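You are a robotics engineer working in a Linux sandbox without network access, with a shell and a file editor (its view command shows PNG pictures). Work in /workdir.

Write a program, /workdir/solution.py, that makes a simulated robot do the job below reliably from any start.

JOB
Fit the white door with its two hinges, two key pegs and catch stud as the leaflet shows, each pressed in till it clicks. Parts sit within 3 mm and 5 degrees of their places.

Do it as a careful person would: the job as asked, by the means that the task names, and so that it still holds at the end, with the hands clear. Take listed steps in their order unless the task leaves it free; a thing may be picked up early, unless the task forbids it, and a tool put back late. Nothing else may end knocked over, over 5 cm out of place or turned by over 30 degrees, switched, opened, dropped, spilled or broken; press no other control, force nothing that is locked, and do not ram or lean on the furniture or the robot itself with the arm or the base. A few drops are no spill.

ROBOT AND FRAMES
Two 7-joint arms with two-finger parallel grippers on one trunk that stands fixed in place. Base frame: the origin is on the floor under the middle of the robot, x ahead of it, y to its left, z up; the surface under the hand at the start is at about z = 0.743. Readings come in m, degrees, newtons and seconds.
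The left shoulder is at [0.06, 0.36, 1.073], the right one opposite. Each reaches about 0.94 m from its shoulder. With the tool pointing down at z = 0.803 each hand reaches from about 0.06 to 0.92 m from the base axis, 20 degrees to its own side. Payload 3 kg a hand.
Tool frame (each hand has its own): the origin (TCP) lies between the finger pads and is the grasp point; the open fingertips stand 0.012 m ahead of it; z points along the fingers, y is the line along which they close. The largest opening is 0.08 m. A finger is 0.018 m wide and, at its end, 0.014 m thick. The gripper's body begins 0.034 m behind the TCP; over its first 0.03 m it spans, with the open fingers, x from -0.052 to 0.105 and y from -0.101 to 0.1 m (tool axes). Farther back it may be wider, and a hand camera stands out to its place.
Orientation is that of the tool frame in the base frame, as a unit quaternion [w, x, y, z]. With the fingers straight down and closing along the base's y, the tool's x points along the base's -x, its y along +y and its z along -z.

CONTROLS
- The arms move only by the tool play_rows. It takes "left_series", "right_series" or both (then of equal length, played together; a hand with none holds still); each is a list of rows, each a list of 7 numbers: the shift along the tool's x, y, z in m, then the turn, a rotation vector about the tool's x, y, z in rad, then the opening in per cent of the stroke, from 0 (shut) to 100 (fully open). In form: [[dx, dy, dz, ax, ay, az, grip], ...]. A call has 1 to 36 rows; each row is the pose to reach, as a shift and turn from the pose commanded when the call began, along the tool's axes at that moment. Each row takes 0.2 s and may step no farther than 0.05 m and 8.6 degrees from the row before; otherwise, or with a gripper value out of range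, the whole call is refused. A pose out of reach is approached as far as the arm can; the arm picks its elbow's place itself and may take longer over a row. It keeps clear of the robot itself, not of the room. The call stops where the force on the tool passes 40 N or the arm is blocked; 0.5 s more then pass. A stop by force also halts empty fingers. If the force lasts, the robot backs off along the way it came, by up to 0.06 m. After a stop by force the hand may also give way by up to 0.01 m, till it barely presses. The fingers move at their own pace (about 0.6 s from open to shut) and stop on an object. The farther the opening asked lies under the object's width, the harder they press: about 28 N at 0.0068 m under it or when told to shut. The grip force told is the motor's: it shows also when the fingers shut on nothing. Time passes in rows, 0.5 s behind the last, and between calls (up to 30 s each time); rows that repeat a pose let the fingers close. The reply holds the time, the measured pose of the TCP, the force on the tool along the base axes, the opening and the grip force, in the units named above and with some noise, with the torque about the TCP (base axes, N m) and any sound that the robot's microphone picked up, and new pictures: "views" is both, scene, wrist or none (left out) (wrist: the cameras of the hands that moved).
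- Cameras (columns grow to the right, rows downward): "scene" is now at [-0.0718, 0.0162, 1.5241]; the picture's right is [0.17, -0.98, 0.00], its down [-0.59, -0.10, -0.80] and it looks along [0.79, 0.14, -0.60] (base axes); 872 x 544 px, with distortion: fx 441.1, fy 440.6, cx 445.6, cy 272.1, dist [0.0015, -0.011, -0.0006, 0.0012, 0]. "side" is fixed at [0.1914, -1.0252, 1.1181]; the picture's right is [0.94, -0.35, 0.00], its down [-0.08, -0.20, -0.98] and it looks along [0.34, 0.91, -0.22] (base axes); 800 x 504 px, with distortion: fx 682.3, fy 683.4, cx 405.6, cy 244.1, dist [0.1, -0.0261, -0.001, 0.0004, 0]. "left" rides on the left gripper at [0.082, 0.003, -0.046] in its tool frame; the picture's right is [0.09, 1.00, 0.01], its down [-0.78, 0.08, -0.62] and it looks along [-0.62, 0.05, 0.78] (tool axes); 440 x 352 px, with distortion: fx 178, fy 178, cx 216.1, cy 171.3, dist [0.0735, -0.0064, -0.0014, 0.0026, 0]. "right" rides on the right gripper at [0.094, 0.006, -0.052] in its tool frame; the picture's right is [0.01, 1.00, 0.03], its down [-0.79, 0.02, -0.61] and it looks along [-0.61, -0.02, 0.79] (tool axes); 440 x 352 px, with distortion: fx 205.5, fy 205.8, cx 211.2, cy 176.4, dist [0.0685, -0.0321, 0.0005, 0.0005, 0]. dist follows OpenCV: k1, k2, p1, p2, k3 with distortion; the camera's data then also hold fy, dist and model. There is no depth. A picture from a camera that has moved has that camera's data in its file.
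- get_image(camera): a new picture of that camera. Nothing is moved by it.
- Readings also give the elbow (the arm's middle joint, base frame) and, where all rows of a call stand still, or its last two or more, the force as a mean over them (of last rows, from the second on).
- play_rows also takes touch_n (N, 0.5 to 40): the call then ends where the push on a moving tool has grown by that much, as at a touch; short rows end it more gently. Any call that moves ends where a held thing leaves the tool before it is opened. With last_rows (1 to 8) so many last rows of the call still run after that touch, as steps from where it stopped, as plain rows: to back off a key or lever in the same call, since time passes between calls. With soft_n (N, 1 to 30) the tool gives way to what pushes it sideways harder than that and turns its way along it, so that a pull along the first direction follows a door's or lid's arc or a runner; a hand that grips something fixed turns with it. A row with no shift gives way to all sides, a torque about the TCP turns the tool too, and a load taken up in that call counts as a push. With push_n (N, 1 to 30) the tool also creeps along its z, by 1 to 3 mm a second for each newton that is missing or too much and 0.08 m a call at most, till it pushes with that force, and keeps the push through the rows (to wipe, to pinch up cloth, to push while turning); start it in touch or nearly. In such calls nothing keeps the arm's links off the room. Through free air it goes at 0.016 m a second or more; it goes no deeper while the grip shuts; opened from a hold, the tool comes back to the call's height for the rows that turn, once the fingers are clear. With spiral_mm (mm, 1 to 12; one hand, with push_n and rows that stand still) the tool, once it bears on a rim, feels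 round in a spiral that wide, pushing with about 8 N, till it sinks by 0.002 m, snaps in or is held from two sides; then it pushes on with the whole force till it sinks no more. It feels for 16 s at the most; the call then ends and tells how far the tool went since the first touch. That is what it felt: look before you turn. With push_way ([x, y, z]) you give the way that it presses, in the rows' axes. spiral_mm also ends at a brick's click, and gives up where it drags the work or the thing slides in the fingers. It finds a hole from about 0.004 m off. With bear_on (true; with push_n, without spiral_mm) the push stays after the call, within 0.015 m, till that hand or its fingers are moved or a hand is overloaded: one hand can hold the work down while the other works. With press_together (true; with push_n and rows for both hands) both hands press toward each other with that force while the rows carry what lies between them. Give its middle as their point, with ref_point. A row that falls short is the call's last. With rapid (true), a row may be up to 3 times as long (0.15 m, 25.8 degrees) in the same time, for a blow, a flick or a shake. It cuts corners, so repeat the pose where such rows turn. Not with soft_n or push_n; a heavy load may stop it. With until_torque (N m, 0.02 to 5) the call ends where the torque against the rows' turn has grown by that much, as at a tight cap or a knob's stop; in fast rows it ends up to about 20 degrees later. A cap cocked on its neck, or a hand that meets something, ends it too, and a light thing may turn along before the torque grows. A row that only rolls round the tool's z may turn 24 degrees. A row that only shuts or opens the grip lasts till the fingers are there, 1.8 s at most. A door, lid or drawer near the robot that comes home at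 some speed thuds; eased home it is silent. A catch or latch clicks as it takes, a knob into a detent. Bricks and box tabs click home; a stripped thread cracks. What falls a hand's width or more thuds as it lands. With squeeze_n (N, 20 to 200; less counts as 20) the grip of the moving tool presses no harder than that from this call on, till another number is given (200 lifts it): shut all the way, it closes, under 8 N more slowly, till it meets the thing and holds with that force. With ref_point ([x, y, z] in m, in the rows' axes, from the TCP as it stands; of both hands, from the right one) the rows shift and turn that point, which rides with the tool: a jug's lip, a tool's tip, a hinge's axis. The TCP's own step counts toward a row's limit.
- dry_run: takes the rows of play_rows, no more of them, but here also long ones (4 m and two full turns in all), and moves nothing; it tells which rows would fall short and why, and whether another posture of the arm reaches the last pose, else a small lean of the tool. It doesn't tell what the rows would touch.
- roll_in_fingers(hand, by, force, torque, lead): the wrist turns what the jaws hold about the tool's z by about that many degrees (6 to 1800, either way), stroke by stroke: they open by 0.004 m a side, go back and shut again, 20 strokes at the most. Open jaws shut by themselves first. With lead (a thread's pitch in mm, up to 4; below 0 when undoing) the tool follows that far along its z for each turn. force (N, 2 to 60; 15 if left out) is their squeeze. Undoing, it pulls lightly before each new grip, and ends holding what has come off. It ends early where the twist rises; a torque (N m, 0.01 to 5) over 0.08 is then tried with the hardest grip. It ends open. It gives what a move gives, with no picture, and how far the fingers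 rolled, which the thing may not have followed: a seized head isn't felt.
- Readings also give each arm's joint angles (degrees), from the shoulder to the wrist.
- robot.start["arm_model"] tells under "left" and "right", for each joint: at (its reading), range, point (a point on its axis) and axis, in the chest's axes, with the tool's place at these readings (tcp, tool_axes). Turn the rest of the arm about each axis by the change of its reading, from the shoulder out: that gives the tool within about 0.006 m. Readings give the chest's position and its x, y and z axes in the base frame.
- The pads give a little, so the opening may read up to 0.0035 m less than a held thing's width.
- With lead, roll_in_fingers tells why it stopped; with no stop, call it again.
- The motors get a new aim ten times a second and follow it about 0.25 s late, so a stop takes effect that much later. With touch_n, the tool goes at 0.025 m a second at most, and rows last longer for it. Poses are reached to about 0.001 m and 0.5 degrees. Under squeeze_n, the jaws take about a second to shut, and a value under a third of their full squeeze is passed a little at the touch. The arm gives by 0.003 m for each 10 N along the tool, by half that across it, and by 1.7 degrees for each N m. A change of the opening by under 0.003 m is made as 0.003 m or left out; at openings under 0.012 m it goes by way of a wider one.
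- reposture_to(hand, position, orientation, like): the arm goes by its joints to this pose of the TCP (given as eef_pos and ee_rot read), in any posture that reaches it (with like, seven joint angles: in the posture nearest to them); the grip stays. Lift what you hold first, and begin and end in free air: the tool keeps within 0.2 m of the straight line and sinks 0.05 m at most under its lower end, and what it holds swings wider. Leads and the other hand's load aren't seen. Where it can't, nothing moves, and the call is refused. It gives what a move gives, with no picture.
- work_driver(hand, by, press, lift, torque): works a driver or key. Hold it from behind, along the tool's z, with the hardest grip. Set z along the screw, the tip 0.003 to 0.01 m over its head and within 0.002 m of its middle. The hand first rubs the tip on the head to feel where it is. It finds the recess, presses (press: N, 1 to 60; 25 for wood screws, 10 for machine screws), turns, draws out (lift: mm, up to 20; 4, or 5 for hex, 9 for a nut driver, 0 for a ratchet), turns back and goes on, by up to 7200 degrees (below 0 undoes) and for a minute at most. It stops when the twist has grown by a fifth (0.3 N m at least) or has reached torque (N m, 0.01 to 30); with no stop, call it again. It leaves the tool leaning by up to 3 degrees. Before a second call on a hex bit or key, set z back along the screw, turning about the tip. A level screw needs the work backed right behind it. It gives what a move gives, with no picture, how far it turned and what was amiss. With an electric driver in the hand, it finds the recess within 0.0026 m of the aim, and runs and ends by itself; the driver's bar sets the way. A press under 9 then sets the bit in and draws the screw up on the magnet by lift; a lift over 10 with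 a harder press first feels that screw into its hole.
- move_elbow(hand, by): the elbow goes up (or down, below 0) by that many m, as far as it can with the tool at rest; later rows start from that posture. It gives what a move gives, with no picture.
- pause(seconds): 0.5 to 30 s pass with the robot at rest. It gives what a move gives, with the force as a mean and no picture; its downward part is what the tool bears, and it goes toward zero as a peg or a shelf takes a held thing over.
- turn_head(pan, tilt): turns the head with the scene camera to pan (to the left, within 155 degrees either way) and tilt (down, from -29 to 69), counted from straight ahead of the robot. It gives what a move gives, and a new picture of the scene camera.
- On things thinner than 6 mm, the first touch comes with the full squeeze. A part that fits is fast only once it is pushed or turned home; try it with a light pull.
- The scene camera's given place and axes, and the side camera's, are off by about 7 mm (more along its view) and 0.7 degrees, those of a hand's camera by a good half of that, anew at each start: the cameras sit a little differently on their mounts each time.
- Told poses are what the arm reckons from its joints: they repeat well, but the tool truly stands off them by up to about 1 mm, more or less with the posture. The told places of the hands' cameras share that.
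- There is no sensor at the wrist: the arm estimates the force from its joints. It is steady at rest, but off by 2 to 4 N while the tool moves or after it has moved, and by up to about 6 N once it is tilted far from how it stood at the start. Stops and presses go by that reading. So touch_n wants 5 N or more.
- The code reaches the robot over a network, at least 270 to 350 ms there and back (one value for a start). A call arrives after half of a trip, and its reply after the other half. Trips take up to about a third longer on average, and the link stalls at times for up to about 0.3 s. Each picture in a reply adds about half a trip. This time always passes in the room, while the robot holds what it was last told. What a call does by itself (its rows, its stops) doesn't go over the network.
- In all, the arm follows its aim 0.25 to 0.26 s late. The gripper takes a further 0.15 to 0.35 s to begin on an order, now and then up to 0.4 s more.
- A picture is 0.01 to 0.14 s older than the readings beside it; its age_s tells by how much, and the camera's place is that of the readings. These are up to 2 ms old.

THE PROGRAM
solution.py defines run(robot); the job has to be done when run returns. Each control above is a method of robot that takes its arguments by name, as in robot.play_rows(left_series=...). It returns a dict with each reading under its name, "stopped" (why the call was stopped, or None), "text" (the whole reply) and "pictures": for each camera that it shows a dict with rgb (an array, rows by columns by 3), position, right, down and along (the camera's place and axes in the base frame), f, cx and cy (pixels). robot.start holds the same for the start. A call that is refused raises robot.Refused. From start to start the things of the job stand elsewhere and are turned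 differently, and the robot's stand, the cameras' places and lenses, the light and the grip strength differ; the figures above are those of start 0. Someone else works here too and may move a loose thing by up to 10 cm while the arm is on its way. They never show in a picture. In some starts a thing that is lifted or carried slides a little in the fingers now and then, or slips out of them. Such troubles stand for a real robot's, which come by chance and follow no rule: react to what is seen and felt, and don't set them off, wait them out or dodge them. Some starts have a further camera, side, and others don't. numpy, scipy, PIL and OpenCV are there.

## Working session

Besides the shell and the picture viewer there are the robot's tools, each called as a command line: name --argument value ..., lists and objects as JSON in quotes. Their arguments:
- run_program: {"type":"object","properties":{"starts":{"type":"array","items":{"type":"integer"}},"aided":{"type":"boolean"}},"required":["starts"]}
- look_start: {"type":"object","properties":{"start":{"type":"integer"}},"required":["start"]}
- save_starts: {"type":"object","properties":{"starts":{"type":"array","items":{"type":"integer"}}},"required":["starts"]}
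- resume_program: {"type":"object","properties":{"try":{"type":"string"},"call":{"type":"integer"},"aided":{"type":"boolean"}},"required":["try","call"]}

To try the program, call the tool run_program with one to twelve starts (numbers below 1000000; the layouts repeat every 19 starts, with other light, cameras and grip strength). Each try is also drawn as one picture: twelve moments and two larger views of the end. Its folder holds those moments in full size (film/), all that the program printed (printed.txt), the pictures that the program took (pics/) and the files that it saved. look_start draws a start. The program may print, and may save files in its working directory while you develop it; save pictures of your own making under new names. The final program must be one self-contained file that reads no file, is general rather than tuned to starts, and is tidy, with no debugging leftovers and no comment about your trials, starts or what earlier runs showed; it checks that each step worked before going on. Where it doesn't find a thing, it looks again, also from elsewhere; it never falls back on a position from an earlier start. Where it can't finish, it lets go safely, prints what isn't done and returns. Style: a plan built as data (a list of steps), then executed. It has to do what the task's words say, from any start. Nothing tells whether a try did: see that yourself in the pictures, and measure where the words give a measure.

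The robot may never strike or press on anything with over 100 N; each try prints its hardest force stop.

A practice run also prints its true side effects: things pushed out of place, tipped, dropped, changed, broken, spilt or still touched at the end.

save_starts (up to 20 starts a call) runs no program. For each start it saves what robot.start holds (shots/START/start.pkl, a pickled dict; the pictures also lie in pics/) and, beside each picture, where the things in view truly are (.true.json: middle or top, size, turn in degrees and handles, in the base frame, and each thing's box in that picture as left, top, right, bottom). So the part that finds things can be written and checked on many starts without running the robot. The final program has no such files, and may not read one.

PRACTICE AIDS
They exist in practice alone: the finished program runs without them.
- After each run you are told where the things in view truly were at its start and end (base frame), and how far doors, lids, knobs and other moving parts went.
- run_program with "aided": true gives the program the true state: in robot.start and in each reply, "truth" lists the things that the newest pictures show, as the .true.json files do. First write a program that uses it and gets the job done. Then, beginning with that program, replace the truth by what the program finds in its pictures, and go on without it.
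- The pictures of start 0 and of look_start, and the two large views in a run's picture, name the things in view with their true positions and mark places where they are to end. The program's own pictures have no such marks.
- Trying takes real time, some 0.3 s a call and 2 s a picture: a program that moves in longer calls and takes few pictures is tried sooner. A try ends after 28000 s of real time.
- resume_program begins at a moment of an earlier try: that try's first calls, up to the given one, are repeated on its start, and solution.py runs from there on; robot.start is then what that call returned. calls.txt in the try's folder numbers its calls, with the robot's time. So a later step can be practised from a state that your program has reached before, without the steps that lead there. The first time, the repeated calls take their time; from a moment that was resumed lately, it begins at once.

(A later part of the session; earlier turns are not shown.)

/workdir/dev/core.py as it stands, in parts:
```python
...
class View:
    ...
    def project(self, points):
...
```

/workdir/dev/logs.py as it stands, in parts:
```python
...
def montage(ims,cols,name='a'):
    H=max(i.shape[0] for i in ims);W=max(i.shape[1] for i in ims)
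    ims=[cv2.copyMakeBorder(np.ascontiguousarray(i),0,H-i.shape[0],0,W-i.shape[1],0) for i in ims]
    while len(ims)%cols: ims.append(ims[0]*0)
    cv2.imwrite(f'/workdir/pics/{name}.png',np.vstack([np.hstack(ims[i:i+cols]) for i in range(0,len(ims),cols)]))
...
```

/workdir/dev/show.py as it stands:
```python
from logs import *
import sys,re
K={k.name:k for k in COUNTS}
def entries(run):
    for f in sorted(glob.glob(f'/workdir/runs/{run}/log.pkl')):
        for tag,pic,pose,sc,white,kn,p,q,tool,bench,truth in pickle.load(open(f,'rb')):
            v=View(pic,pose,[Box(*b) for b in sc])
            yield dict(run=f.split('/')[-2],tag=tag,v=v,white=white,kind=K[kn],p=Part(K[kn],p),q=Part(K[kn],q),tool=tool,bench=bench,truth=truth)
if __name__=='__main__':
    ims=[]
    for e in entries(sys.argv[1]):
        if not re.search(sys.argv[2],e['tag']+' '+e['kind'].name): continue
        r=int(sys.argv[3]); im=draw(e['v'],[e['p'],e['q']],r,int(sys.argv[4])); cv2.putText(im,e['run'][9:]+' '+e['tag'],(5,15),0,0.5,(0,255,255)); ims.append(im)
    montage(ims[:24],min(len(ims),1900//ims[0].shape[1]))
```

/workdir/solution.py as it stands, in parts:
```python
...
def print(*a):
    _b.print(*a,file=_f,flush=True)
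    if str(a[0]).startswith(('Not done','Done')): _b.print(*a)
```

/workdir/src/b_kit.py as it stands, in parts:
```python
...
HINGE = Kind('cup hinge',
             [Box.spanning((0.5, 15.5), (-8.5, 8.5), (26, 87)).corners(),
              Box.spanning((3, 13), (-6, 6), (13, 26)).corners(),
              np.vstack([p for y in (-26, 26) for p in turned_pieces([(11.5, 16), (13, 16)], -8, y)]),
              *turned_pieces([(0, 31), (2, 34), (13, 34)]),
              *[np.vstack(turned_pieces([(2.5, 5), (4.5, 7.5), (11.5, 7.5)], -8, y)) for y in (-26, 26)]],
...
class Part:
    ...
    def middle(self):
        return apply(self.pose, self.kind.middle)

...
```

run_program --starts '[0,1,2,3,9,10,15,11]' --aided true

```text
start 0: the program ran to its end; ended at 1368 s after 593 calls; force stops 0; side effects: none; picture: runs/015_start0/film.png
truly, at the start (base frame, m): catch stud middle [0.71, -0.262, 0.751], turned 93.0 degrees; key peg middle [0.674, -0.165, 0.752], turned 175.0 degrees; key peg middle [0.656, -0.123, 0.752], turned 103.0 degrees; cup hinge middle [0.561, 0.511, 0.753], turned 144.0 degrees; cup hinge middle [0.752, 0.445, 0.753], turned 130.0 degrees; key cupboard door middle [0.729, 0.145, 0.752], turned -80.0 degrees
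truly, at the end (base frame, m): catch stud middle [0.628, 0.127, 0.769], turned 176.0 degrees; key peg middle [0.764, 0.15, 0.776], turned 159.0 degrees; key peg middle [0.695, 0.138, 0.776], turned -141.0 degrees; cup hinge middle [0.851, 0.033, 0.795], turned -80.0 degrees; cup hinge middle [0.839, 0.093, 0.777], turned -92.0 degrees
Not done: fit the left hinge

start 1: the program ran to its end; ended at 864 s after 389 calls; force stops 0; side effects: none; picture: runs/015_start1/film.png
truly, at the start (base frame, m): catch stud middle [0.647, -0.421, 0.746], turned -137.0 degrees; key peg middle [0.538, -0.406, 0.747], turned 161.0 degrees; key peg middle [0.713, -0.414, 0.747], turned -94.0 degrees; cup hinge middle [0.788, 0.218, 0.747], turned 70.0 degrees; cup hinge middle [0.623, 0.261, 0.747], turned -42.0 degrees; key cupboard door middle [0.711, -0.082, 0.747], turned -100.0 degrees
truly, at the end (base frame, m): catch stud middle [0.61, -0.065, 0.763], turned 170.0 degrees; key peg middle [0.744, -0.088, 0.771], turned -129.0 degrees; key peg middle [0.676, -0.076, 0.77], turned 140.0 degrees; cup hinge middle [0.833, 0.029, 0.788], turned -99.0 degrees; cup hinge middle [0.789, -0.228, 0.788], turned -100.0 degrees
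Done: all five fittings have clicked home.

start 2: the program ran to its end; ended at 841 s after 393 calls; force stops 0; side effects: none; picture: runs/015_start2/film.png
truly, at the start (base frame, m): catch stud middle [0.808, -0.251, 0.751], turned -157.0 degrees; key peg middle [0.845, -0.075, 0.752], turned -134.0 degrees; key peg middle [0.797, -0.085, 0.752], turned -89.0 degrees; cup hinge middle [0.622, 0.443, 0.753], turned -136.0 degrees; cup hinge middle [0.82, 0.472, 0.753], turned 0.0 degrees; key cupboard door middle [0.701, 0.143, 0.752], turned -80.0 degrees
truly, at the end (base frame, m): catch stud middle [0.599, 0.127, 0.768], turned 175.0 degrees; key peg middle [0.665, 0.138, 0.776], turned -155.0 degrees; key peg middle [0.734, 0.149, 0.776], turned -140.0 degrees; cup hinge middle [0.823, 0.033, 0.794], turned -80.0 degrees; cup hinge middle [0.779, 0.289, 0.794], turned -80.0 degrees
Done: all five fittings have clicked home.

start 3: the program ran to its end; ended at 783 s after 360 calls; force stops 0; side effects: none; picture: runs/015_start3/film.png
truly, at the start (base frame, m): catch stud middle [0.807, -0.268, 0.744], turned -89.0 degrees; key peg middle [0.669, -0.297, 0.746], turned -107.0 degrees; key peg middle [0.577, -0.266, 0.746], turned 131.0 degrees; cup hinge middle [0.765, 0.354, 0.746], turned -36.0 degrees; cup hinge middle [0.883, 0.273, 0.746], turned -116.0 degrees; key cupboard door middle [0.723, 0.037, 0.745], turned -98.0 degrees
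truly, at the end (base frame, m): catch stud middle [0.621, 0.051, 0.762], turned 157.0 degrees; key peg middle [0.687, 0.042, 0.769], turned 157.0 degrees; key peg middle [0.757, 0.032, 0.769], turned -127.0 degrees; cup hinge middle [0.806, -0.106, 0.787], turned -98.0 degrees; cup hinge middle [0.842, 0.152, 0.787], turned -98.0 degrees
Done: all five fittings have clicked home.

start 9: the program ran to its end; ended at 610 s after 255 calls; force stops 0; side effects: none; picture: runs/015_start9/film.png
truly, at the start (base frame, m): catch stud middle [0.684, -0.385, 0.753], turned -103.0 degrees; key peg middle [0.753, -0.486, 0.754], turned -126.0 degrees; key peg middle [0.755, -0.442, 0.754], turned -16.0 degrees; cup hinge middle [0.895, 0.087, 0.754], turned -16.0 degrees; cup hinge middle [0.779, 0.127, 0.754], turned 43.0 degrees; key cupboard door middle [0.728, -0.14, 0.754], turned -105.0 degrees
truly, at the end (base frame, m): catch stud middle [1.079, -0.538, 0.753], turned -115.0 degrees; key peg middle [0.753, -0.486, 0.754], turned -126.0 degrees; key peg middle [0.755, -0.442, 0.754], turned -16.0 degrees; cup hinge middle [0.895, 0.087, 0.754], turned -16.0 degrees; cup hinge middle [0.779, 0.127, 0.754], turned 43.0 degrees
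Not done: fit the catch stud, fit the far key peg, fit the near key peg, fit the right hinge, fit the left hinge

start 10: the program ran to its end; ended at 1043 s after 445 calls; force stops 0; side effects: none; picture: runs/015_start10/film.png
truly, at the start (base frame, m): catch stud middle [0.608, -0.098, 0.75], turned 149.0 degrees; key peg middle [0.661, -0.146, 0.751], turned -169.0 degrees; key peg middle [0.897, -0.057, 0.751], turned -111.0 degrees; cup hinge middle [0.836, 0.476, 0.752], turned 176.0 degrees; cup hinge middle [0.615, 0.495, 0.752], turned -51.0 degrees; key cupboard door middle [0.723, 0.172, 0.751], turned -84.0 degrees
truly, at the end (base frame, m): catch stud middle [0.621, 0.163, 0.768], turned 51.0 degrees; key peg middle [0.757, 0.176, 0.775], turned 156.0 degrees; key peg middle [0.687, 0.169, 0.775], turned 158.0 degrees; cup hinge middle [0.754, 0.073, 0.764], turned 1.0 degrees; cup hinge middle [0.714, 0.263, 0.764], turned -174.0 degrees
Not done: fit the right hinge, fit the left hinge

start 15: the program ran to its end; ended at 1031 s after 454 calls; force stops 0; side effects: none; picture: runs/015_start15/film.png
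truly, at the start (base frame, m): catch stud middle [0.785, -0.449, 0.749], turned 30.0 degrees; key peg middle [0.62, -0.321, 0.751], turned -88.0 degrees; key peg middle [0.841, -0.249, 0.751], turned -105.0 degrees; cup hinge middle [0.699, 0.21, 0.751], turned 152.0 degrees; cup hinge middle [0.877, 0.252, 0.751], turned 160.0 degrees; clogged element middle [0.532, -0.818, 0.82], turned -104.0 degrees; key cupboard door middle [0.715, -0.085, 0.75], turned -104.0 degrees
truly, at the end (base frame, m): catch stud middle [0.615, -0.061, 0.767], turned -180.0 degrees; key peg middle [0.68, -0.077, 0.775], turned 167.0 degrees; key peg middle [0.748, -0.093, 0.774], turned -162.0 degrees; cup hinge middle [0.783, -0.235, 0.792], turned -103.0 degrees; cup hinge middle [0.844, 0.017, 0.792], turned -104.0 degrees
Done: all five fittings have clicked home.

start 11: the program ran to its end; ended at 1409 s after 591 calls; force stops 0; side effects: none; picture: runs/015_start11/film.png
truly, at the start (base frame, m): catch stud middle [0.677, -0.32, 0.745], turned -85.0 degrees; key peg middle [0.743, -0.311, 0.747], turned -116.0 degrees; key peg middle [0.616, -0.287, 0.747], turned -170.0 degrees; cup hinge middle [0.695, 0.351, 0.747], turned -22.0 degrees; cup hinge middle [0.926, 0.359, 0.747], turned 151.0 degrees; key cupboard door middle [0.741, 0.024, 0.746], turned -97.0 degrees
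truly, at the end (base frame, m): catch stud middle [0.639, 0.037, 0.763], turned 82.0 degrees; key peg middle [0.705, 0.029, 0.77], turned 130.0 degrees; key peg middle [0.775, 0.021, 0.77], turned 145.0 degrees; cup hinge middle [0.826, -0.117, 0.788], turned -97.0 degrees; cup hinge middle [0.858, 0.141, 0.788], turned -97.0 degrees
Done: all five fittings have clicked home.
```

```bash
cd /workdir; cat > dev/res.sh <<'E'
#!/bin/bash
for d in /workdir/runs/$1*; do echo "== $(basename $d)"; grep -E "${2:-!!|RESULT|^[a-zA-Z]}" $d/notes.txt | cut -c1-200; done
E
chmod +x dev/res.sh; dev/res.sh 015
```

```text
== 015_start0
 126 RESULT catch stud True true[ 0.2 -0.7  0.3] dtilt 0
 173 RESULT key peg True true[0.3 0.5 0.1] dtilt 2
 205 RESULT key peg True true[0.2 0.3 0.1] dtilt 0
 268 !! reposture_to stopped (left hand): the held thing left the tool
fit the right hinge: the cup hinge has slipped out
fit the right hinge: the left hand cannot get there
 401 RESULT cup hinge True true[-0.  -0.5  0.6] dtilt 0
 417 !! play_rows heard: pop
fit the left hinge: the cup hinge is not where it was
fit the left hinge: neither hand gets at the cup hinge
fit the left hinge: neither hand gets at the cup hinge
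fit the left hinge: the left hand cannot get there
fit the left hinge: the left hand cannot get there
fit the left hinge: the cup hinge is not where it was
Not done: fit the left hinge
cpu 206
== 015_start1
 128 RESULT catch stud True true[-0.2 -0.5 -0.9] dtilt 0
 175 RESULT key peg True true[-0.9 -0.1  0.7] dtilt 1
 225 RESULT key peg True true[-1.2 -0.3 -0.9] dtilt 1
 306 RESULT cup hinge True true[-1.4 -0.4  0.2] dtilt 0
 387 RESULT cup hinge True true[-2.1  0.4 -0.4] dtilt 0
Done: all five fittings have clicked home.
cpu 63
== 015_start10
 107 RESULT catch stud True true[-0.1 -0.4  0.2] dtilt 0
 154 RESULT key peg True true[-0.5  0.3  0.2] dtilt 1
 201 RESULT key peg True true[-0.9  0.2  0.1] dtilt 2
fit the right hinge: the cup hinge is not where it was
fit the right hinge: reposture_to was refused: it found no way there; nothing moved
fit the right hinge: the cup hinge is not where it was
fit the right hinge: neither hand gets at the cup hinge
fit the right hinge: no loose cup hinge is to be seen
fit the right hinge: no loose cup hinge is to be seen
Not done: fit the right hinge, fit the left hinge
cpu 144
== 015_start11
fit the catch stud: the catch stud is not where it was
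 176 RESULT catch stud True true[0.7 0.7 0.3] dtilt 0
 226 RESULT key peg True true[-0.4  0.2  0.3] dtilt 2
fit the near key peg: the key peg is not squarely between the fingers
 329 RESULT key peg True true[-0.6 -0.3  0.3] dtilt 2
 408 RESULT cup hinge True true[-0.7 -0.5 -0.9] dtilt 0
fit the left hinge: the fingers met something beside the cup hinge
fit the left hinge: the fingers met something beside the cup hinge
fit the left hinge: the fingers met something beside the cup hinge
 589 RESULT cup hinge True true[-0.6 -0.   0.8] dtilt 0
Done: all five fittings have clicked home.
cpu 150
== 015_start15
 123 RESULT catch stud True true[ 0.2 -0.3  0.4] dtilt 0
 172 RESULT key peg True true[-1.8 -1.4  0.4] dtilt 3
 231 RESULT key peg True true[-0.5 -0.8  1.8] dtilt 1
 244 !! play_rows stopped in row 6 (left hand): the held thing left the tool
fit the right hinge: the cup hinge has slipped out
 322 RESULT cup hinge True true[-0.1 -0.1  0.9] dtilt 0
fit the left hinge: reposture_to was refused: it found no way there; nothing moved
 452 RESULT cup hinge True true[-0.9 -0.8  1.3] dtilt 0
Done: all five fittings have clicked home.
cpu 110
== 015_start2
 126 RESULT catch stud True true[-0.4 -0.2 -0.6] dtilt 0
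 171 RESULT key peg True true[-0.5 -0.8  0.4] dtilt 1
 222 RESULT key peg True true[-0.6  0.1 -0.2] dtilt 1
 301 RESULT cup hinge True true[-0.5  1.4  0.3] dtilt 0
 391 RESULT cup hinge True true[-0.9 -0.1  0.3] dtilt 0
Done: all five fittings have clicked home.
cpu 62
== 015_start3
 123 RESULT catch stud True true[ 0.1 -0.1 -0.1] dtilt 0
 168 RESULT key peg True true[ 0.6 -0.2 -0.1] dtilt 0
 219 RESULT key peg True true[-0.4 -0.2 -0. ] dtilt 1
 298 RESULT cup hinge True true[ 0.4 -0.2  0.4] dtilt 0
 358 RESULT cup hinge True true[-0.3  0.2  0.5] dtilt 0
Done: all five fittings have clicked home.
cpu 56
== 015_start9
fit the catch stud: the catch stud does not keep still
fit the catch stud: neither hand gets at the catch stud
fit the catch stud: neither hand gets at the catch stud
fit the catch stud: neither hand gets at the catch stud
fit the catch stud: neither hand gets at the catch stud
fit the catch stud: neither hand gets at the catch stud
Not done: fit the catch stud, fit the far key peg, fit the near key peg, fit the right hinge, fit the left hinge
cpu 98
```

```bash
cd /workdir && sed -n '/205 RESULT/,$p' runs/015_start0/notes.txt | cut -c1-210; echo; cat runs/015_start9/notes.txt | cut -c1-200 | head -16
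```

```text
 205 RESULT key peg True true[0.2 0.3 0.1] dtilt 0
 206 plan l:w17z42a102/0->inge0(0,89,-90) l:w17z72a72/0->inge1(-35,95,60) l:w17z64a-40/0->inge0(102,-130,0)
 212 look l inge0(73,291,-149)0.63 d[-0.   0.8 -0.2] r[ 0.1 -0.  -0. ] true[ 0.6 -0.1  0. ] dtilt 1 w 0.08
 215 hover l inge0(72,291,-149)0.52 d[-0.4 -0.1 -1.8] r[-0.2  0.   0.1] true[ 0.6 -0.9  0.3] dtilt 1 w 0.0451
 219 shut l 0.017 F [-1. -1.  1.] w 0.0179 
 221 held l inge0(74,291,-149)0.54 d[ 2.   0.3 -0.4] r[-0.4 -3.4 -0.2] true[ 0.4 -0.1  0.6] dtilt 1 w 0.0179
 223 held l inge0(1,83,-90)0.43 d[-10.8   0.3  -4.3] r[ 0.3 -0.2  0.2] true[0.5 0.5 0.4] dtilt 1 w 0.0179
 225 down l [-0.2 -0.3 -1. ] F [-1.  0.  2.] w 0.0179 stopped in row 11 (left hand): touch
 231 look l inge0(0,90,-92)0.18 d[0.1 0.2 0.7] r[-1.9  0.   0.4] true[-0.5 -0.1  0.9] dtilt 1 w 0.0798
 234 hover l inge0(-0,93,-92)0.26 d[ 0.6 -0.7  2.9] r[-0.3  0.   0.1] true[-0.7 -0.3  0.2] dtilt 1 w 0.0449
 238 shut l 0.017 F [0. 0. 4.] w 0.0177 
 240 held l inge0(-1,87,-91)0.23 d[-4.7 -0.4 -1.3] r[-0.2  5.2  0.6] true[-0.8  0.3 -0.4] dtilt 1 w 0.0177
 243 held l inge0(-36,93,60)0.41 d[-2.3  0.5  1. ] r[-0.4  4.2 -0.1] true[-0.2 -0.1 -0.7] dtilt 1 w 0.0177
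 245 down l [-0.   0.1  0.6] F [ 0. -0.  4.] w 0.0177 stopped in row 9 (left hand): touch
 254 hole left [ 0.2 -0.1]
 257 look l inge1(-34,97,60)0.34 d[ 2.3  0.2 -0. ] r[0.  0.  0.4] true[ 0.7 -0.1 -0.9] dtilt 0 w 0.0798
 261 hover l inge1(-35,96,61)0.26 d[-1.2  0.3  0. ] r[0.  0.  0.2] true[-1.6 -0.2 -0.9] dtilt 0 w 0.0446
 265 shut l 0.017 F [0. 0. 1.] w 0.0179 
 267 held l inge0(-34,96,60)0.43 d[ 0.1 -0.8  1.5] r[-0.4  0.6  0.2] true[-1.6  0.1 -0.4] dtilt -0 w 0.0179
 268 !! reposture_to stopped (left hand): the held thing left the tool
 270 held l inge0(103,-128,-0)0.11 d[ 0.5  1.4 -2.5] r[ 0.7  0.9 -0.5] true[ -4.6  56.  -61. ] dtilt 90 w 0.0
fit the right hinge: the cup hinge has slipped out
 298 survey inge0(-104,389,-136)0.47 stud0(-112,367,-66)0.32 stud0(277,159,-165)0.29 stud0(64,-36,-19)0.25 inge2(113,-81,-28)0.24 stud0(250,155,-103)0.23 stud0(101,-60,141)0.21
 298 plan l:w17z42a117/0->inge0(0,89,-90) l:w17z72a72/0->inge1(-35,-95,-150) l:w17z64a-28/0->inge0(103,-130,0)
 302 look l inge0(-104,388,-136)0.62 d[-0.1  0.4 -0.4] r[-0.1  0.   0. ] true[ 0.5 -0.3  0.3] dtilt 1 w 0.0794
 305 hover l inge0(-104,388,-136)0.46 d[0.1 0.2 0.2] r[ 0.4 -0.  -0.1] true[ 0.6 -0.8  0.7] dtilt 1 w 0.0453
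 309 shut l 0.017 F [-1.  0.  2.] w 0.0179 
 311 held l inge0(-103,388,-136)0.67 d[3.2 0.6 0.2] r[ 0.1 -1.2  0. ] true[0.1 0.2 0.9] dtilt 1 w 0.0179
 314 held l inge0(-1,87,-90)0.41 d[-3.3 -0.1 -1.3] r[ 0.1 -6.1 -0.1] true[0.9 0.4 0.9] dtilt 1 w 0.0179
 316 down l [-0.  -0.1 -1.1] F [-0.  0.  1.] w 0.0179 stopped in row 11 (left hand): touch
 322 look l inge2(6,107,-85)0.30 d[10.1  5.8 16.2] r[ 17.2  -7.3 178.5] true[-0.5 -0.1  0.9] dtilt 1 w 0.08
fit the right hinge: the left hand cannot get there
 349 survey inge0(3,89,-85)0.31 stud0(62,-36,-18)0.26 stud0(103,-61,-44)0.24 inge2(112,-81,-28)0.23 stud0(252,150,121)0.21
 349 plan l:w17z57a72/0->inge1(-35,-95,-150) l:w17z64a-28/0->inge0(103,-130,0)
 353 look l inge0(3,89,-91)0.20 d[ 0.1 -0.3  0.4] r[-6.1  0.   1.3] true[ 1.4 -2.8  1. ] dtilt 1 w 0.08
 356 hover l inge0(1,87,-90)0.21 d[-0.4 -1.9 -1.7] r[ 1.   0.  -0.2] true[ 1.3 -2.6  0.3] dtilt 1 w 0.0451
 360 shut l 0.017 F [-0.  1.  4.] w 0.0179 
 362 held l inge0(3,99,-93)0.19 d[ 1.9  1.1 10.5] r[-1.2  4.3  0.2] true[ 0.3 -0.3  0.8] dtilt 1 w 0.0179
 367 held l inge0(-34,-94,-150)0.53 d[-1.2 -0.6 -0.2] r[-0.7  2.6 -0.1] true[ 0.7 -0.2  0.9] dtilt 1 w 0.0179
 369 down l [-0.3  0.1 -0.9] F [ 2. -0.  2.] w 0.0179 stopped in row 10 (left hand): touch
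 378 hole left [-0.2 -0.2]
 381 look l inge1(-36,-95,-150)0.28 d[ 0.6 -0.1 -0. ] r[0.  0.  0.2] true[ 1.2  0.4 -0.9] dtilt 0 w 0.0798
 384 hover l inge1(-36,-96,-150)0.27 d[0.2 0.3 0. ] r[ 0.   0.  -0.1] true[ 0.6  0.5 -0.9] dtilt 0 w 0.0446
 388 shut l 0.017 F [ 0. -1.  3.] w 0.0179 
 390 held l inge0(-36,-96,-150)0.29 d[ 0.6  0.1 -1. ] r[-0.2 -1.4  0.1] true[-0.   0.6 -0. ] dtilt -0 w 0.0179
 393 held l inge0(102,-130,-0)0.29 d[-0.7  0.2 -0.8] r[-0.1 -0.5 -0.1] true[-0.2  0.5 -0.4] dtilt -0 w 0.0179
 396 entered l [-0.3 -0.5  1.4] 0.01006 F [-0.  1.  4.] w 0.0179 stopped in row 17 (left hand): touch
 397 push l 12 F [ 0.  0. 11.] w 0.0179 
 398 push l 18 F [ 2. -0. 17.] w 0.0179 
 399 push l 24 F [ 3. -0. 23.] w 0.0179 heard: snap
 399 inserted l [-0.6 -0.3  0.3] 0.01116 F [ 3. -0. 23.] w 0.0179 heard: snap
 401 RESULT cup hinge True true[-0.  -0.5  0.6] dtilt 0
 402 plan 
 406 look l inge2(115,-82,-29)0.27 d[ 0.1  0.  -3.6] r[ 0.5 -0.   0. ] true[ 0.3  1.  16.2] dtilt -1 w 0.08
 406 plan 
 409 look l inge2(116,-83,-30)0.18 d[ 0.  -0.2 -0.8] r[ 1.9 -0.   0. ] true[ 0.2  1.2 19.8] dtilt -1 w 0.08
 415 shoved l [0.3 0.5 0.1] F [-0.  1.  3.] w 0.0 
 417 !! play_rows heard: pop
 422 look l inge2(130,-72,-31)0.17 d[ 0.   3.2 -1.9] r[1. 0. 0.] true[ 0.1 16.  25.5] dtilt -1 w 0.08
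fit the left hinge: the cup hinge is not where it was
 449 survey stud0(133,-63,-39)0.35 stud0(279,159,-169)0.23 stud0(66,-38,-120)0.23 inge2(310,-475,2)0.23 stud0(103,-56,-22)0.22
 449 plan 
fit the left hinge: neither hand gets at the cup hinge
 477 survey stud0(131,-63,-30)0.33 stud0(64,-37,-113)0.26 stud0(95,-56,173)0.23 inge2(307,-476,1)0.22 stud0(255,152,118)0.22 stud0(273,161,-141)0.21 inge1(91,-118,-118)0.21
 477 plan 
fit the left hinge: neither hand gets at the cup hinge
 505 survey stud0(269,157,-169)0.30 stud0(66,-38,-126)0.24 stud0(102,-58,-29)0.23 stud0(299,141,17)0.22 inge1(91,-118,-117)0.22 inge2(310,-469,13)0.21 inge0(141,-82,-30)0.21
 505 plan l:w15z64a-0/15->inge0(102,130,0)
 509 hole left [ 0.4 -1.1]
 512 look l inge1(127,-95,-11)0.42 d[-37.2  21.  -15.5] r[  0.    0.  106.2] true[ 6.4 14.5 -7.4] dtilt 0 w 0.08
fit the left hinge: the left hand cannot get there
 539 survey stud0(64,-40,60)0.22 inge1(92,-118,-117)0.22 stud0(101,-56,164)0.22 stud0(273,160,-146)0.21 stud0(76,-80,-159)0.21 inge0(137,-77,-17)0.20 inge2(309,-470,13)0.20
 539 plan l:w15z64a-0/28->inge0(103,129,0)
 543 hole left [ 0.5 -1. ]
 546 look l inge1(142,-87,-87)0.25 d[-50.4  30.4 -15.2] r[ 0.   0.  30.5] true[ 6.7 13.7 -7.1] dtilt 0 w 0.08
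fit the left hinge: the left hand cannot get there
 573 survey stud0(65,-38,-119)0.24 inge1(92,-118,-117)0.23 stud0(275,160,175)0.22 stud0(104,-57,163)0.22 stud0(252,152,89)0.21 inge2(310,-469,13)0.20
 573 plan l:w15z64a-0/15->inge0(103,129,0)
 577 hole left [ 0.7 -1.2]
 580 look l inge1(92,-117,-115)0.21 d[-1.2 -0.4  0. ] r[0.  0.  2.3] true[ 6.5 13.9 -7. ] dtilt 0 w 0.08
 583 hover l inge1(89,-113,-121)0.18 d[-1.9 -5.   0. ] r[ 0.  0. -6.] true[ 8.3 13.9 -7. ] dtilt 0 w 0.043
 586 look l inge1(94,-117,-121)0.21 d[-1.   1.2  0. ] r[ 0.   0.  -5.9] true[ 8.3 13.9 -7. ] dtilt 0 w 0.08
 589 hover l inge1(89,-114,-124)0.12 d[-0.1 -5.4  0. ] r[ 0.   0.  -3.5] true[ 7.9 13.6 -7. ] dtilt 0 w 0.043
 592 look l inge1(93,-116,-119)0.17 d[-0.5 -0.8  0. ] r[0.  0.  2.1] true[ 7.9 13.6 -7. ] dtilt 0 w 0.08
fit the left hinge: the cup hinge is not where it was
Not done: fit the left hinge
cpu 206

  22 measured right 41 0.1637 0.001383 [ 0.7287 -0.1397  0.7448]
  42 measured left 43 0.1393 0.0006114 [ 0.7284 -0.1405  0.7448]
  69 survey peg0(112,-328,161)0.73 peg0(103,-286,-82)0.70 stud0(20,-248,160)0.68 inge0(-20,271,148)0.58 inge0(102,262,88)0.48 stud0(111,310,173)0.35 stud0(6,270,143)0.28 stud0(-36,290,95)0.27 stud0(26
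  69 plan r:w7z1a90/0->stud0(-100,-120,-20) l:w16z20a40/0->stud0(-102,0,0)
  72 look r stud0(19,-248,161)0.48 d[ 0.  -0.3 -0.3] r[1.1 0.  0. ] true[1.  0.7 0.1] dtilt 0 w 0.0799
  75 hover r stud0(19,-247,162)0.51 d[ 0.   0.  -0.7] r[ 0.8 -0.   0. ] true[1.  1.  0.4] dtilt 0 w 0.0279
  79 shut r 0.0067 F [ 0. -1.  0.] w 0.0054 
  81 held r stud0(17,-247,161)0.60 d[-0.5 -0.1 -1.9] r[-0.1 -6.1  0.1] true[ 0.6  0.3 -0.3] dtilt 0 w 0.0054
  83 held r stud0(-99,-120,-20)0.57 d[ 0.3 -0.1 -1.3] r[-0.2 -6.4  0. ] true[ 1.3 -0.9 -0.3] dtilt -0 w 0.0054
  85 down r [ 0.5 -0.2 -1.1] F [0. 0. 1.] w 0.0054 stopped in row 10 (right hand): touch
  92 hole left [ 0.2 -0.1]
  95 look l stud0(-69,-153,-26)0.62 d[  0.  -20.9 -40.4] r[-5.9  0.  -0. ] true[  0.2 -21.  -40.5] dtilt 0 w 0.0799
  98 hover l stud0(-68,-152,-13)0.21 d[ 0.   1.8 -0.7] r[12.9  0.   0. ] true[  0.2   0.5 -11.5] dtilt 0 w 0.0439
 101 look l stud0(-48,-164,-26)0.62 d[ -0.5   0.  -23.1] r[0.1 0.  0. ] true[  0.2   0.3 -23.5] dtilt 0 w 0.0799
 104 hover l stud0(-49,-164,-40)0.16 d[ 0.  -0.7 -0. ] r[-13.8   0.   -0. ] true[  0.7   0.3 -11.1] dtilt 0 w 0.0439
 107 look l stud0(-30,-173,-26)0.75 d[ -0.   -0.1 -20.7] r[-0.3  0.  -0. ] true[  0.7   0.3 -20.3] dtilt 0 w 0.0799
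```

```bash
cd /workdir && sed -n '/201 RESULT/,$p' runs/015_start10/notes.txt | cut -c1-210; echo; sed -n '/226 RESULT/,/squarely/p;/408 RESULT/,$p' runs/015_start11/notes.txt | cut -c1-180 | head -40; grep -B8 -A3 "refused" runs/015_start15/notes.txt | cut -c1-180
```

```text
 201 RESULT key peg True true[-0.9  0.2  0.1] dtilt 2
 202 plan l:w17z42a102/0->inge0(0,89,-90) l:w17z72a72/0->inge1(-35,-95,-150) l:w17z64a-28/0->inge0(102,-130,0)
 206 look l inge0(-74,332,34)0.55 d[-0.1 -0.3 -0.6] r[-0.1 -0.   0. ] true[1.9 0.4 0.2] dtilt 1 w 0.0797
 209 hover l inge0(-72,334,34)0.47 d[-0.7  0.4 -3.1] r[ 0.1 -0.  -0. ] true[2.  0.7 0.8] dtilt 1 w 0.0446
 213 shut l 0.017 F [ 1. -2. -1.] w 0.018 
 215 held l inge0(-76,331,34)0.48 d[1.7 0.5 2. ] r[ 0.6  1.3 -0.1] true[ 2.6 -0.1  1.4] dtilt 1 w 0.018
 217 held l inge0(-0,83,-91)0.39 d[-9.6 -0.3 -4.4] r[-1.2  0.2  0.1] true[ 2.  -0.   0.9] dtilt 1 w 0.018
 219 down l [-0.1  0.4 -2.6] F [-1.  1.  2.] w 0.018 
 225 look l inge0(1,90,-93)0.20 d[0.3 1.2 1.3] r[-2.6  0.   0.6] true[-0.1  0.2  2.2] dtilt 1 w 0.08
 228 hover l inge0(0,95,-92)0.25 d[ 1.  -1.2  4.5] r[ 0.8 -0.  -0.2] true[-0.4 -1.1  0.9] dtilt 1 w 0.045
 231 look l inge0(1,90,-93)0.16 d[-0.  -0.3 -0.2] r[-0.5 -0.   0.1] true[-0.4 -1.1  0.9] dtilt 1 w 0.08
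fit the right hinge: the cup hinge is not where it was
 258 survey inge0(143,290,-99)0.49 stud0(6,131,-66)0.32 stud0(127,272,-169)0.32 stud0(11,86,83)0.26 stud0(267,174,-164)0.26
 258 plan l:w17z42a102/0->inge0(-0,-89,90) r:w17z72a72/0->inge1(20,-95,-120) l:w17z64a-28/0->inge0(102,-130,0)
 262 look l inge0(143,291,-100)0.48 d[ 0.1 -0.   0.3] r[-0.9 -0.   0.2] true[ 1.7 -0.6  0.4] dtilt 1 w 0.08
 265 hover l inge0(143,293,-99)0.39 d[ 0.5 -0.4  2.1] r[ 0.8 -0.  -0.2] true[ 1.6 -0.5  0.1] dtilt 1 w 0.045
 269 shut l 0.017 F [-0. -1.  1.] w 0.018 
 271 held l inge0(142,290,-100)0.41 d[ 1.  -0.4 -1. ] r[ 0.1 -0.9  0.1] true[ 0.7 -0.1  0.2] dtilt 1 w 0.018
 278 held l inge0(0,-88,90)0.20 d[ 1.2 -0.7 -1.2] r[-0.1 -0.9 -0.4] true[ 1.1  0.2 -0.5] dtilt 1 w 0.018
 280 down l [ 0.4 -0.  -1.7] F [ 0. -0.  0.] w 0.018 stopped in row 10 (left hand): touch
 287 look r inge0(1,-87,90)0.29 d[-0.4 -0.8 -1.7] r[ 0.4  0.  -0.1] true[-0.7 -0.6 -0.2] dtilt 1 w 0.0797
 290 hover r inge0(1,-91,90)0.19 d[0.7 0.2 3.3] r[-0.4  0.   0.1] true[-0.4  0.2  1.5] dtilt 1 w 0.0446
 294 shut r 0.017 F [ 0. -1. -3.] w 0.0177 
 296 held r inge0(2,-88,89)0.39 d[-1.3 -1.1  0.1] r[-1.3 -0.4 -0.2] true[-0.9  0.3  2.2] dtilt 1 w 0.0177
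fit the right hinge: reposture_to was refused: it found no way there; nothing moved
 300 held r inge0(1,-89,88)0.41 d[-1.4 -0.9  0.1] r[-1.4 -0.4 -0.3] true[-1.4  0.4  1.4] dtilt 1 w 0.0177
 302 down r [ 0.9 -0.2  0.5] F [ 1. -0. -1.] w 0.0177 stopped in row 11 (right hand): touch
 333 survey stud0(5,128,117)0.30 stud0(259,176,-165)0.29 stud0(11,84,83)0.25 inge2(4,-78,87)0.25
 333 plan 
 336 look r inge2(5,-76,83)0.19 d[ 0.   0.6 -2.3] r[3.2 0.  0.1] true[ 7.1 -4.2 13.1] dtilt 12 w 0.0794
 336 plan 
 339 look r inge2(6,-73,83)0.19 d[ 0.   0.2 -2.5] r[ 0.1 -0.   0. ] true[ 7.  -3.9 15.6] dtilt 12 w 0.0794
 344 shoved r [-0.6  0.  -0.2] F [-0. -2. -0.] w 0.0 
 348 look r inge2(24,-86,80)0.21 d[-0.   1.4  2.6] r[ 3.4 -0.   0.1] true[ 7.  -3.2 20.9] dtilt 12 w 0.08
 348 plan 
 351 look r inge2(23,-88,81)0.20 d[-0.  -0.3  1.8] r[-0.7 -0.  -0. ] true[ 7.  -3.6 18.5] dtilt 12 w 0.08
 356 shoved r [-0.9  0.4 15.6] F [-1. -0.  0.] w 0.0 
 360 look r inge2(44,-94,81)0.13 d[-0.   1.3  1.2] r[-0.3 -0.  -0. ] true[  7.1 -19.6  12.5] dtilt 12 w 0.08
fit the right hinge: the cup hinge is not where it was
 388 survey stud0(33,-96,91)0.30 stud0(5,131,117)0.29 stud0(272,175,26)0.25 stud0(25,-137,-119)0.24 inge0(301,-473,12)0.20 stud0(15,74,136)0.20
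 388 plan 
fit the right hinge: neither hand gets at the cup hinge
 416 survey stud0(5,132,-66)0.30 stud0(265,176,-161)0.27 stud0(32,-95,-88)0.27 stud0(26,-134,63)0.25 stud0(11,84,84)0.24
fit the right hinge: no loose cup hinge is to be seen
 444 survey stud0(32,-96,90)0.29 stud0(5,131,-65)0.28 stud0(11,84,83)0.25 stud0(26,-135,63)0.24 stud0(266,175,-160)0.23
fit the right hinge: no loose cup hinge is to be seen
Not done: fit the right hinge, fit the left hinge
cpu 144

 226 RESULT key peg True true[-0.4  0.2  0.3] dtilt 2
 227 plan r:w21z49a62/0->peg0(-100,-120,-0) l:w13z30a30/0->peg0(-35,0,0)
 231 look r peg0(42,-332,171)0.81 d[ 0.  -0.9 -1. ] r[-0.1  0.  -0. ] true[-0.2 -0.6 -0.4] dtilt -0 w 0.0799
 234 hover r peg0(42,-331,170)0.68 d[ 0.  -0.8 -0.9] r[-0.1  0.  -0. ] true[-0.2  0.3  0.6] dtilt -0 w 0.072
 238 shut r 0.021 F [ 0. -4.  1.] w 0.0 
fit the near key peg: the key peg is not squarely between the fingers
 408 RESULT cup hinge True true[-0.7 -0.5 -0.9] dtilt 0
 409 plan l:w17z42a132/0->inge0(-80,320,-0) l:w17z72a87/0->inge1(-35,95,90) l:w17z64a-15/0->inge0(102,130,0)
 413 look l inge0(143,354,-112)0.61 d[ 0.1 -0.8  0.5] r[ 0.1  0.  -0. ] true[ 0.5 -0.5  1.1] dtilt 1 w 0.0797
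 416 hover l inge0(143,354,-112)0.63 d[-0.   0.7 -0.2] r[-0.6 -0.   0.1] true[0.4 0.3 0.6] dtilt 1 w 0.0686
fit the left hinge: the fingers met something beside the cup hinge
 446 survey inge0(143,354,-112)0.48 stud0(129,344,3)0.40 stud0(156,351,-126)0.26 stud0(-66,202,-5)0.25 stud0(60,202,-1)0.22
 446 plan l:w17z42a132/0->inge0(-80,320,-135) l:w17z72a87/0->inge1(-35,95,90) l:w17z64a-15/0->inge0(102,130,0)
 450 look l inge0(144,354,-112)0.49 d[0.2 0.  1. ] r[ 0.3 -0.  -0.1] true[ 0.7 -0.5  1.3] dtilt 1 w 0.0797
 453 hover l inge0(144,355,-112)0.39 d[0.2 0.7 0.7] r[ 0.3 -0.  -0.1] true[ 0.4 -0.5  0.3] dtilt 1 w 0.0686
fit the left hinge: the fingers met something beside the cup hinge
 484 survey inge0(144,352,-115)0.49 stud0(128,343,1)0.40 stud0(60,202,-2)0.20
 484 plan l:w17z42a132/0->inge0(-80,320,-0) l:w17z72a87/0->inge1(-35,95,90) l:w17z64a-15/0->inge0(102,130,0)
 488 look l inge0(143,352,-114)0.60 d[ 0.  -0.9  0.1] r[ 0.5 -0.  -0.1] true[0.7 0.3 0.7] dtilt 1 w 0.0797
 491 hover l inge0(143,351,-115)0.62 d[-0.1  0.5 -0.4] r[-0.9 -0.   0.2] true[0.7 1.2 0.5] dtilt 1 w 0.0686
fit the left hinge: the fingers met something beside the cup hinge
 521 survey inge0(143,351,-116)0.49 stud0(123,343,3)0.40 stud0(154,351,49)0.29 stud0(-68,203,159)0.24 stud0(61,203,-5)0.22
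 521 plan l:w13z7a102/15->inge0(-80,320,-135) l:w17z72a87/0->inge1(-35,95,90) l:w17z64a-15/0->inge0(102,130,0)
 525 look l inge0(143,352,-115)0.46 d[ 0.2 -0.6  1. ] r[ 0.9 -0.  -0.2] true[ 0.6 -0.3  0.9] dtilt 1 w 0.0797
 528 hover l inge0(144,353,-113)0.41 d[0.2 0.1 1.1] r[ 1.8 -0.  -0.4] true[ 0.4  0.3 -0.1] dtilt 1 w 0.0406
 532 shut l 0.013 F [2. 1. 0.] w 0.0113 
 534 held l inge0(138,352,-116)0.13 d[-0.4 -5.  -2.3] r[-2.   1.5 -3.4] true[ 8.1 -1.1 -2.7] dtilt -13 w 0.0112
 536 held l inge0(-78,317,-137)0.13 d[-0.6  3.7 -1. ] r[-1.7 -0.4 -4.1] true[ 7.9 -0.4 -1.4] dtilt -13 w 0.0112
 538 down l [-0.1  0.3 -0.2] F [1. 0. 1.] w 0.0112 stopped in row 11 (left hand): touch
 544 look l inge0(-81,321,-134)0.67 d[ 0.  -1.3  0.1] r[ 1.4 -0.  -0.3] true[-0.3 -1.2  0.8] dtilt 1 w 0.0799
 547 hover l inge0(-81,322,-134)0.45 d[ 0.1 -0.6  0.3] r[-0.1  0.   0. ] true[-0.3  0.1  0.6] dtilt 1 w 0.0449
 551 shut l 0.017 F [2. 1. 0.] w 0.0175 
 553 held l inge0(-81,321,-135)0.31 d[-1.  -0.6 -0.7] r[-1.  -0.4  0.3] true[-0.2  0.7  0.8] dtilt 1 w 0.0175
 556 held l inge0(-34,93,90)0.31 d[-2.6 -0.9 -6. ] r[-1.   1.6  0.3] true[-3.5  0.2 -4.8] dtilt 1 w 0.0175
 558 down l [ 0.1 -0.4  5.2] F [ 4. -2.  1.] w 0.0175 stopped in row 5 (left hand): touch
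 567 hole left [0.5 0.3]
 570 look l inge1(-35,90,91)0.31 d[-4.7 -0.  -0. ] r[0.  0.  0.9] true[-3.8 -0.2  0.3] dtilt 0 w 0.0799
 573 hover l inge1(-36,92,90)0.23 d[2.  0.8 0. ] r[ 0.   0.  -1.3] true[ 0.9 -0.1  0.3] dtilt 0 w 0.0449
 577 shut l 0.017 F [ 2.  0. -1.] w 0.0181 
 579 held l inge0(-35,90,90)0.49 d[-1.8 -0.3 -0.7] r[-0.1  2.3 -0.2] true[-1.3 -0.6  0.3] dtilt -0 w 0.0181
 320 push r 18 F [-3.  0. 18.] w 0.018 heard: snap
 320 inserted r [-0.6  0.2  1.7] 0.009814 F [-3.  0. 18.] w 0.018 heard: snap
 322 RESULT cup hinge True true[-0.1 -0.1  0.9] dtilt 0
 323 plan l:w17z42a132/0->inge0(-80,320,-0) l:w17z72a72/0->inge1(-35,95,90) l:w17z64a-28/0->inge0(102,130,0)
 327 look l inge0(77,366,-96)0.48 d[ 0.1 -0.7  0.4] r[ 0.4 -0.  -0.1] true[ 1.  -0.3 -0.3] dtilt 1 w 0.0798
 330 hover l inge0(77,364,-97)0.52 d[-0.3  0.4 -1.2] r[-1.1 -0.   0.2] true[ 0.9  0.4 -0.7] dtilt 1 w 0.0516
 334 shut l 0.017 F [-1. -2.  4.] w 0.018 
 336 held l inge0(78,364,-110)0.54 d[-0.9  0.6 -0.2] r[-0.6 -4.2 -0. ] true[2.  0.2 0.6] dtilt 1 w 0.018
fit the left hinge: reposture_to was refused: it found no way there; nothing moved
 340 held l inge0(-80,320,-90)0.57 d[ 0.7  0.2 -0.4] r[-0.3 -2.5 -0. ] true[ 1.4 -0.1  0.5] dtilt 1 w 0.018
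 342 down l [-0.2 -0.1 -1.3] F [ 1. -0.  5.] w 0.018 
 372 survey inge0(-80,320,-90)0.51 stud0(275,210,13)0.31 stud0(-64,293,-8)0.29 stud0(-69,328,88)0.27 inge2(300,-460,5)0.24 inge0(263,215,-1)0.20
```

```bash
cd /workdir/dev && cat > t5.py <<'E'
from show import *
ims=[]
for e in entries('015*'):
    if e['kind'] is HINGE and e['tag'].startswith('look') and abs(e['p'].middle[1])<0.2:
        v=e['v']; c=v.project(e['p'].middle); r=62; sc=2.5; M=np.array([[sc,0,sc*(r-c[0])],[0,sc,sc*(r-c[1])]])
        im=cv2.warpAffine(np.ascontiguousarray(v.picture['rgb'][...,::-1]),M,(int(2*r*sc),)*2,flags=cv2.INTER_CUBIC); cv2.putText(im,e['run'][9:]+' '+e['tag'],(5,15),0,0.5,(0,0,255)); ims.append(im)
print(len(ims)); montage(ims[:9]+ims[13:34],6)
E
python t5.py
```

```text
44
```

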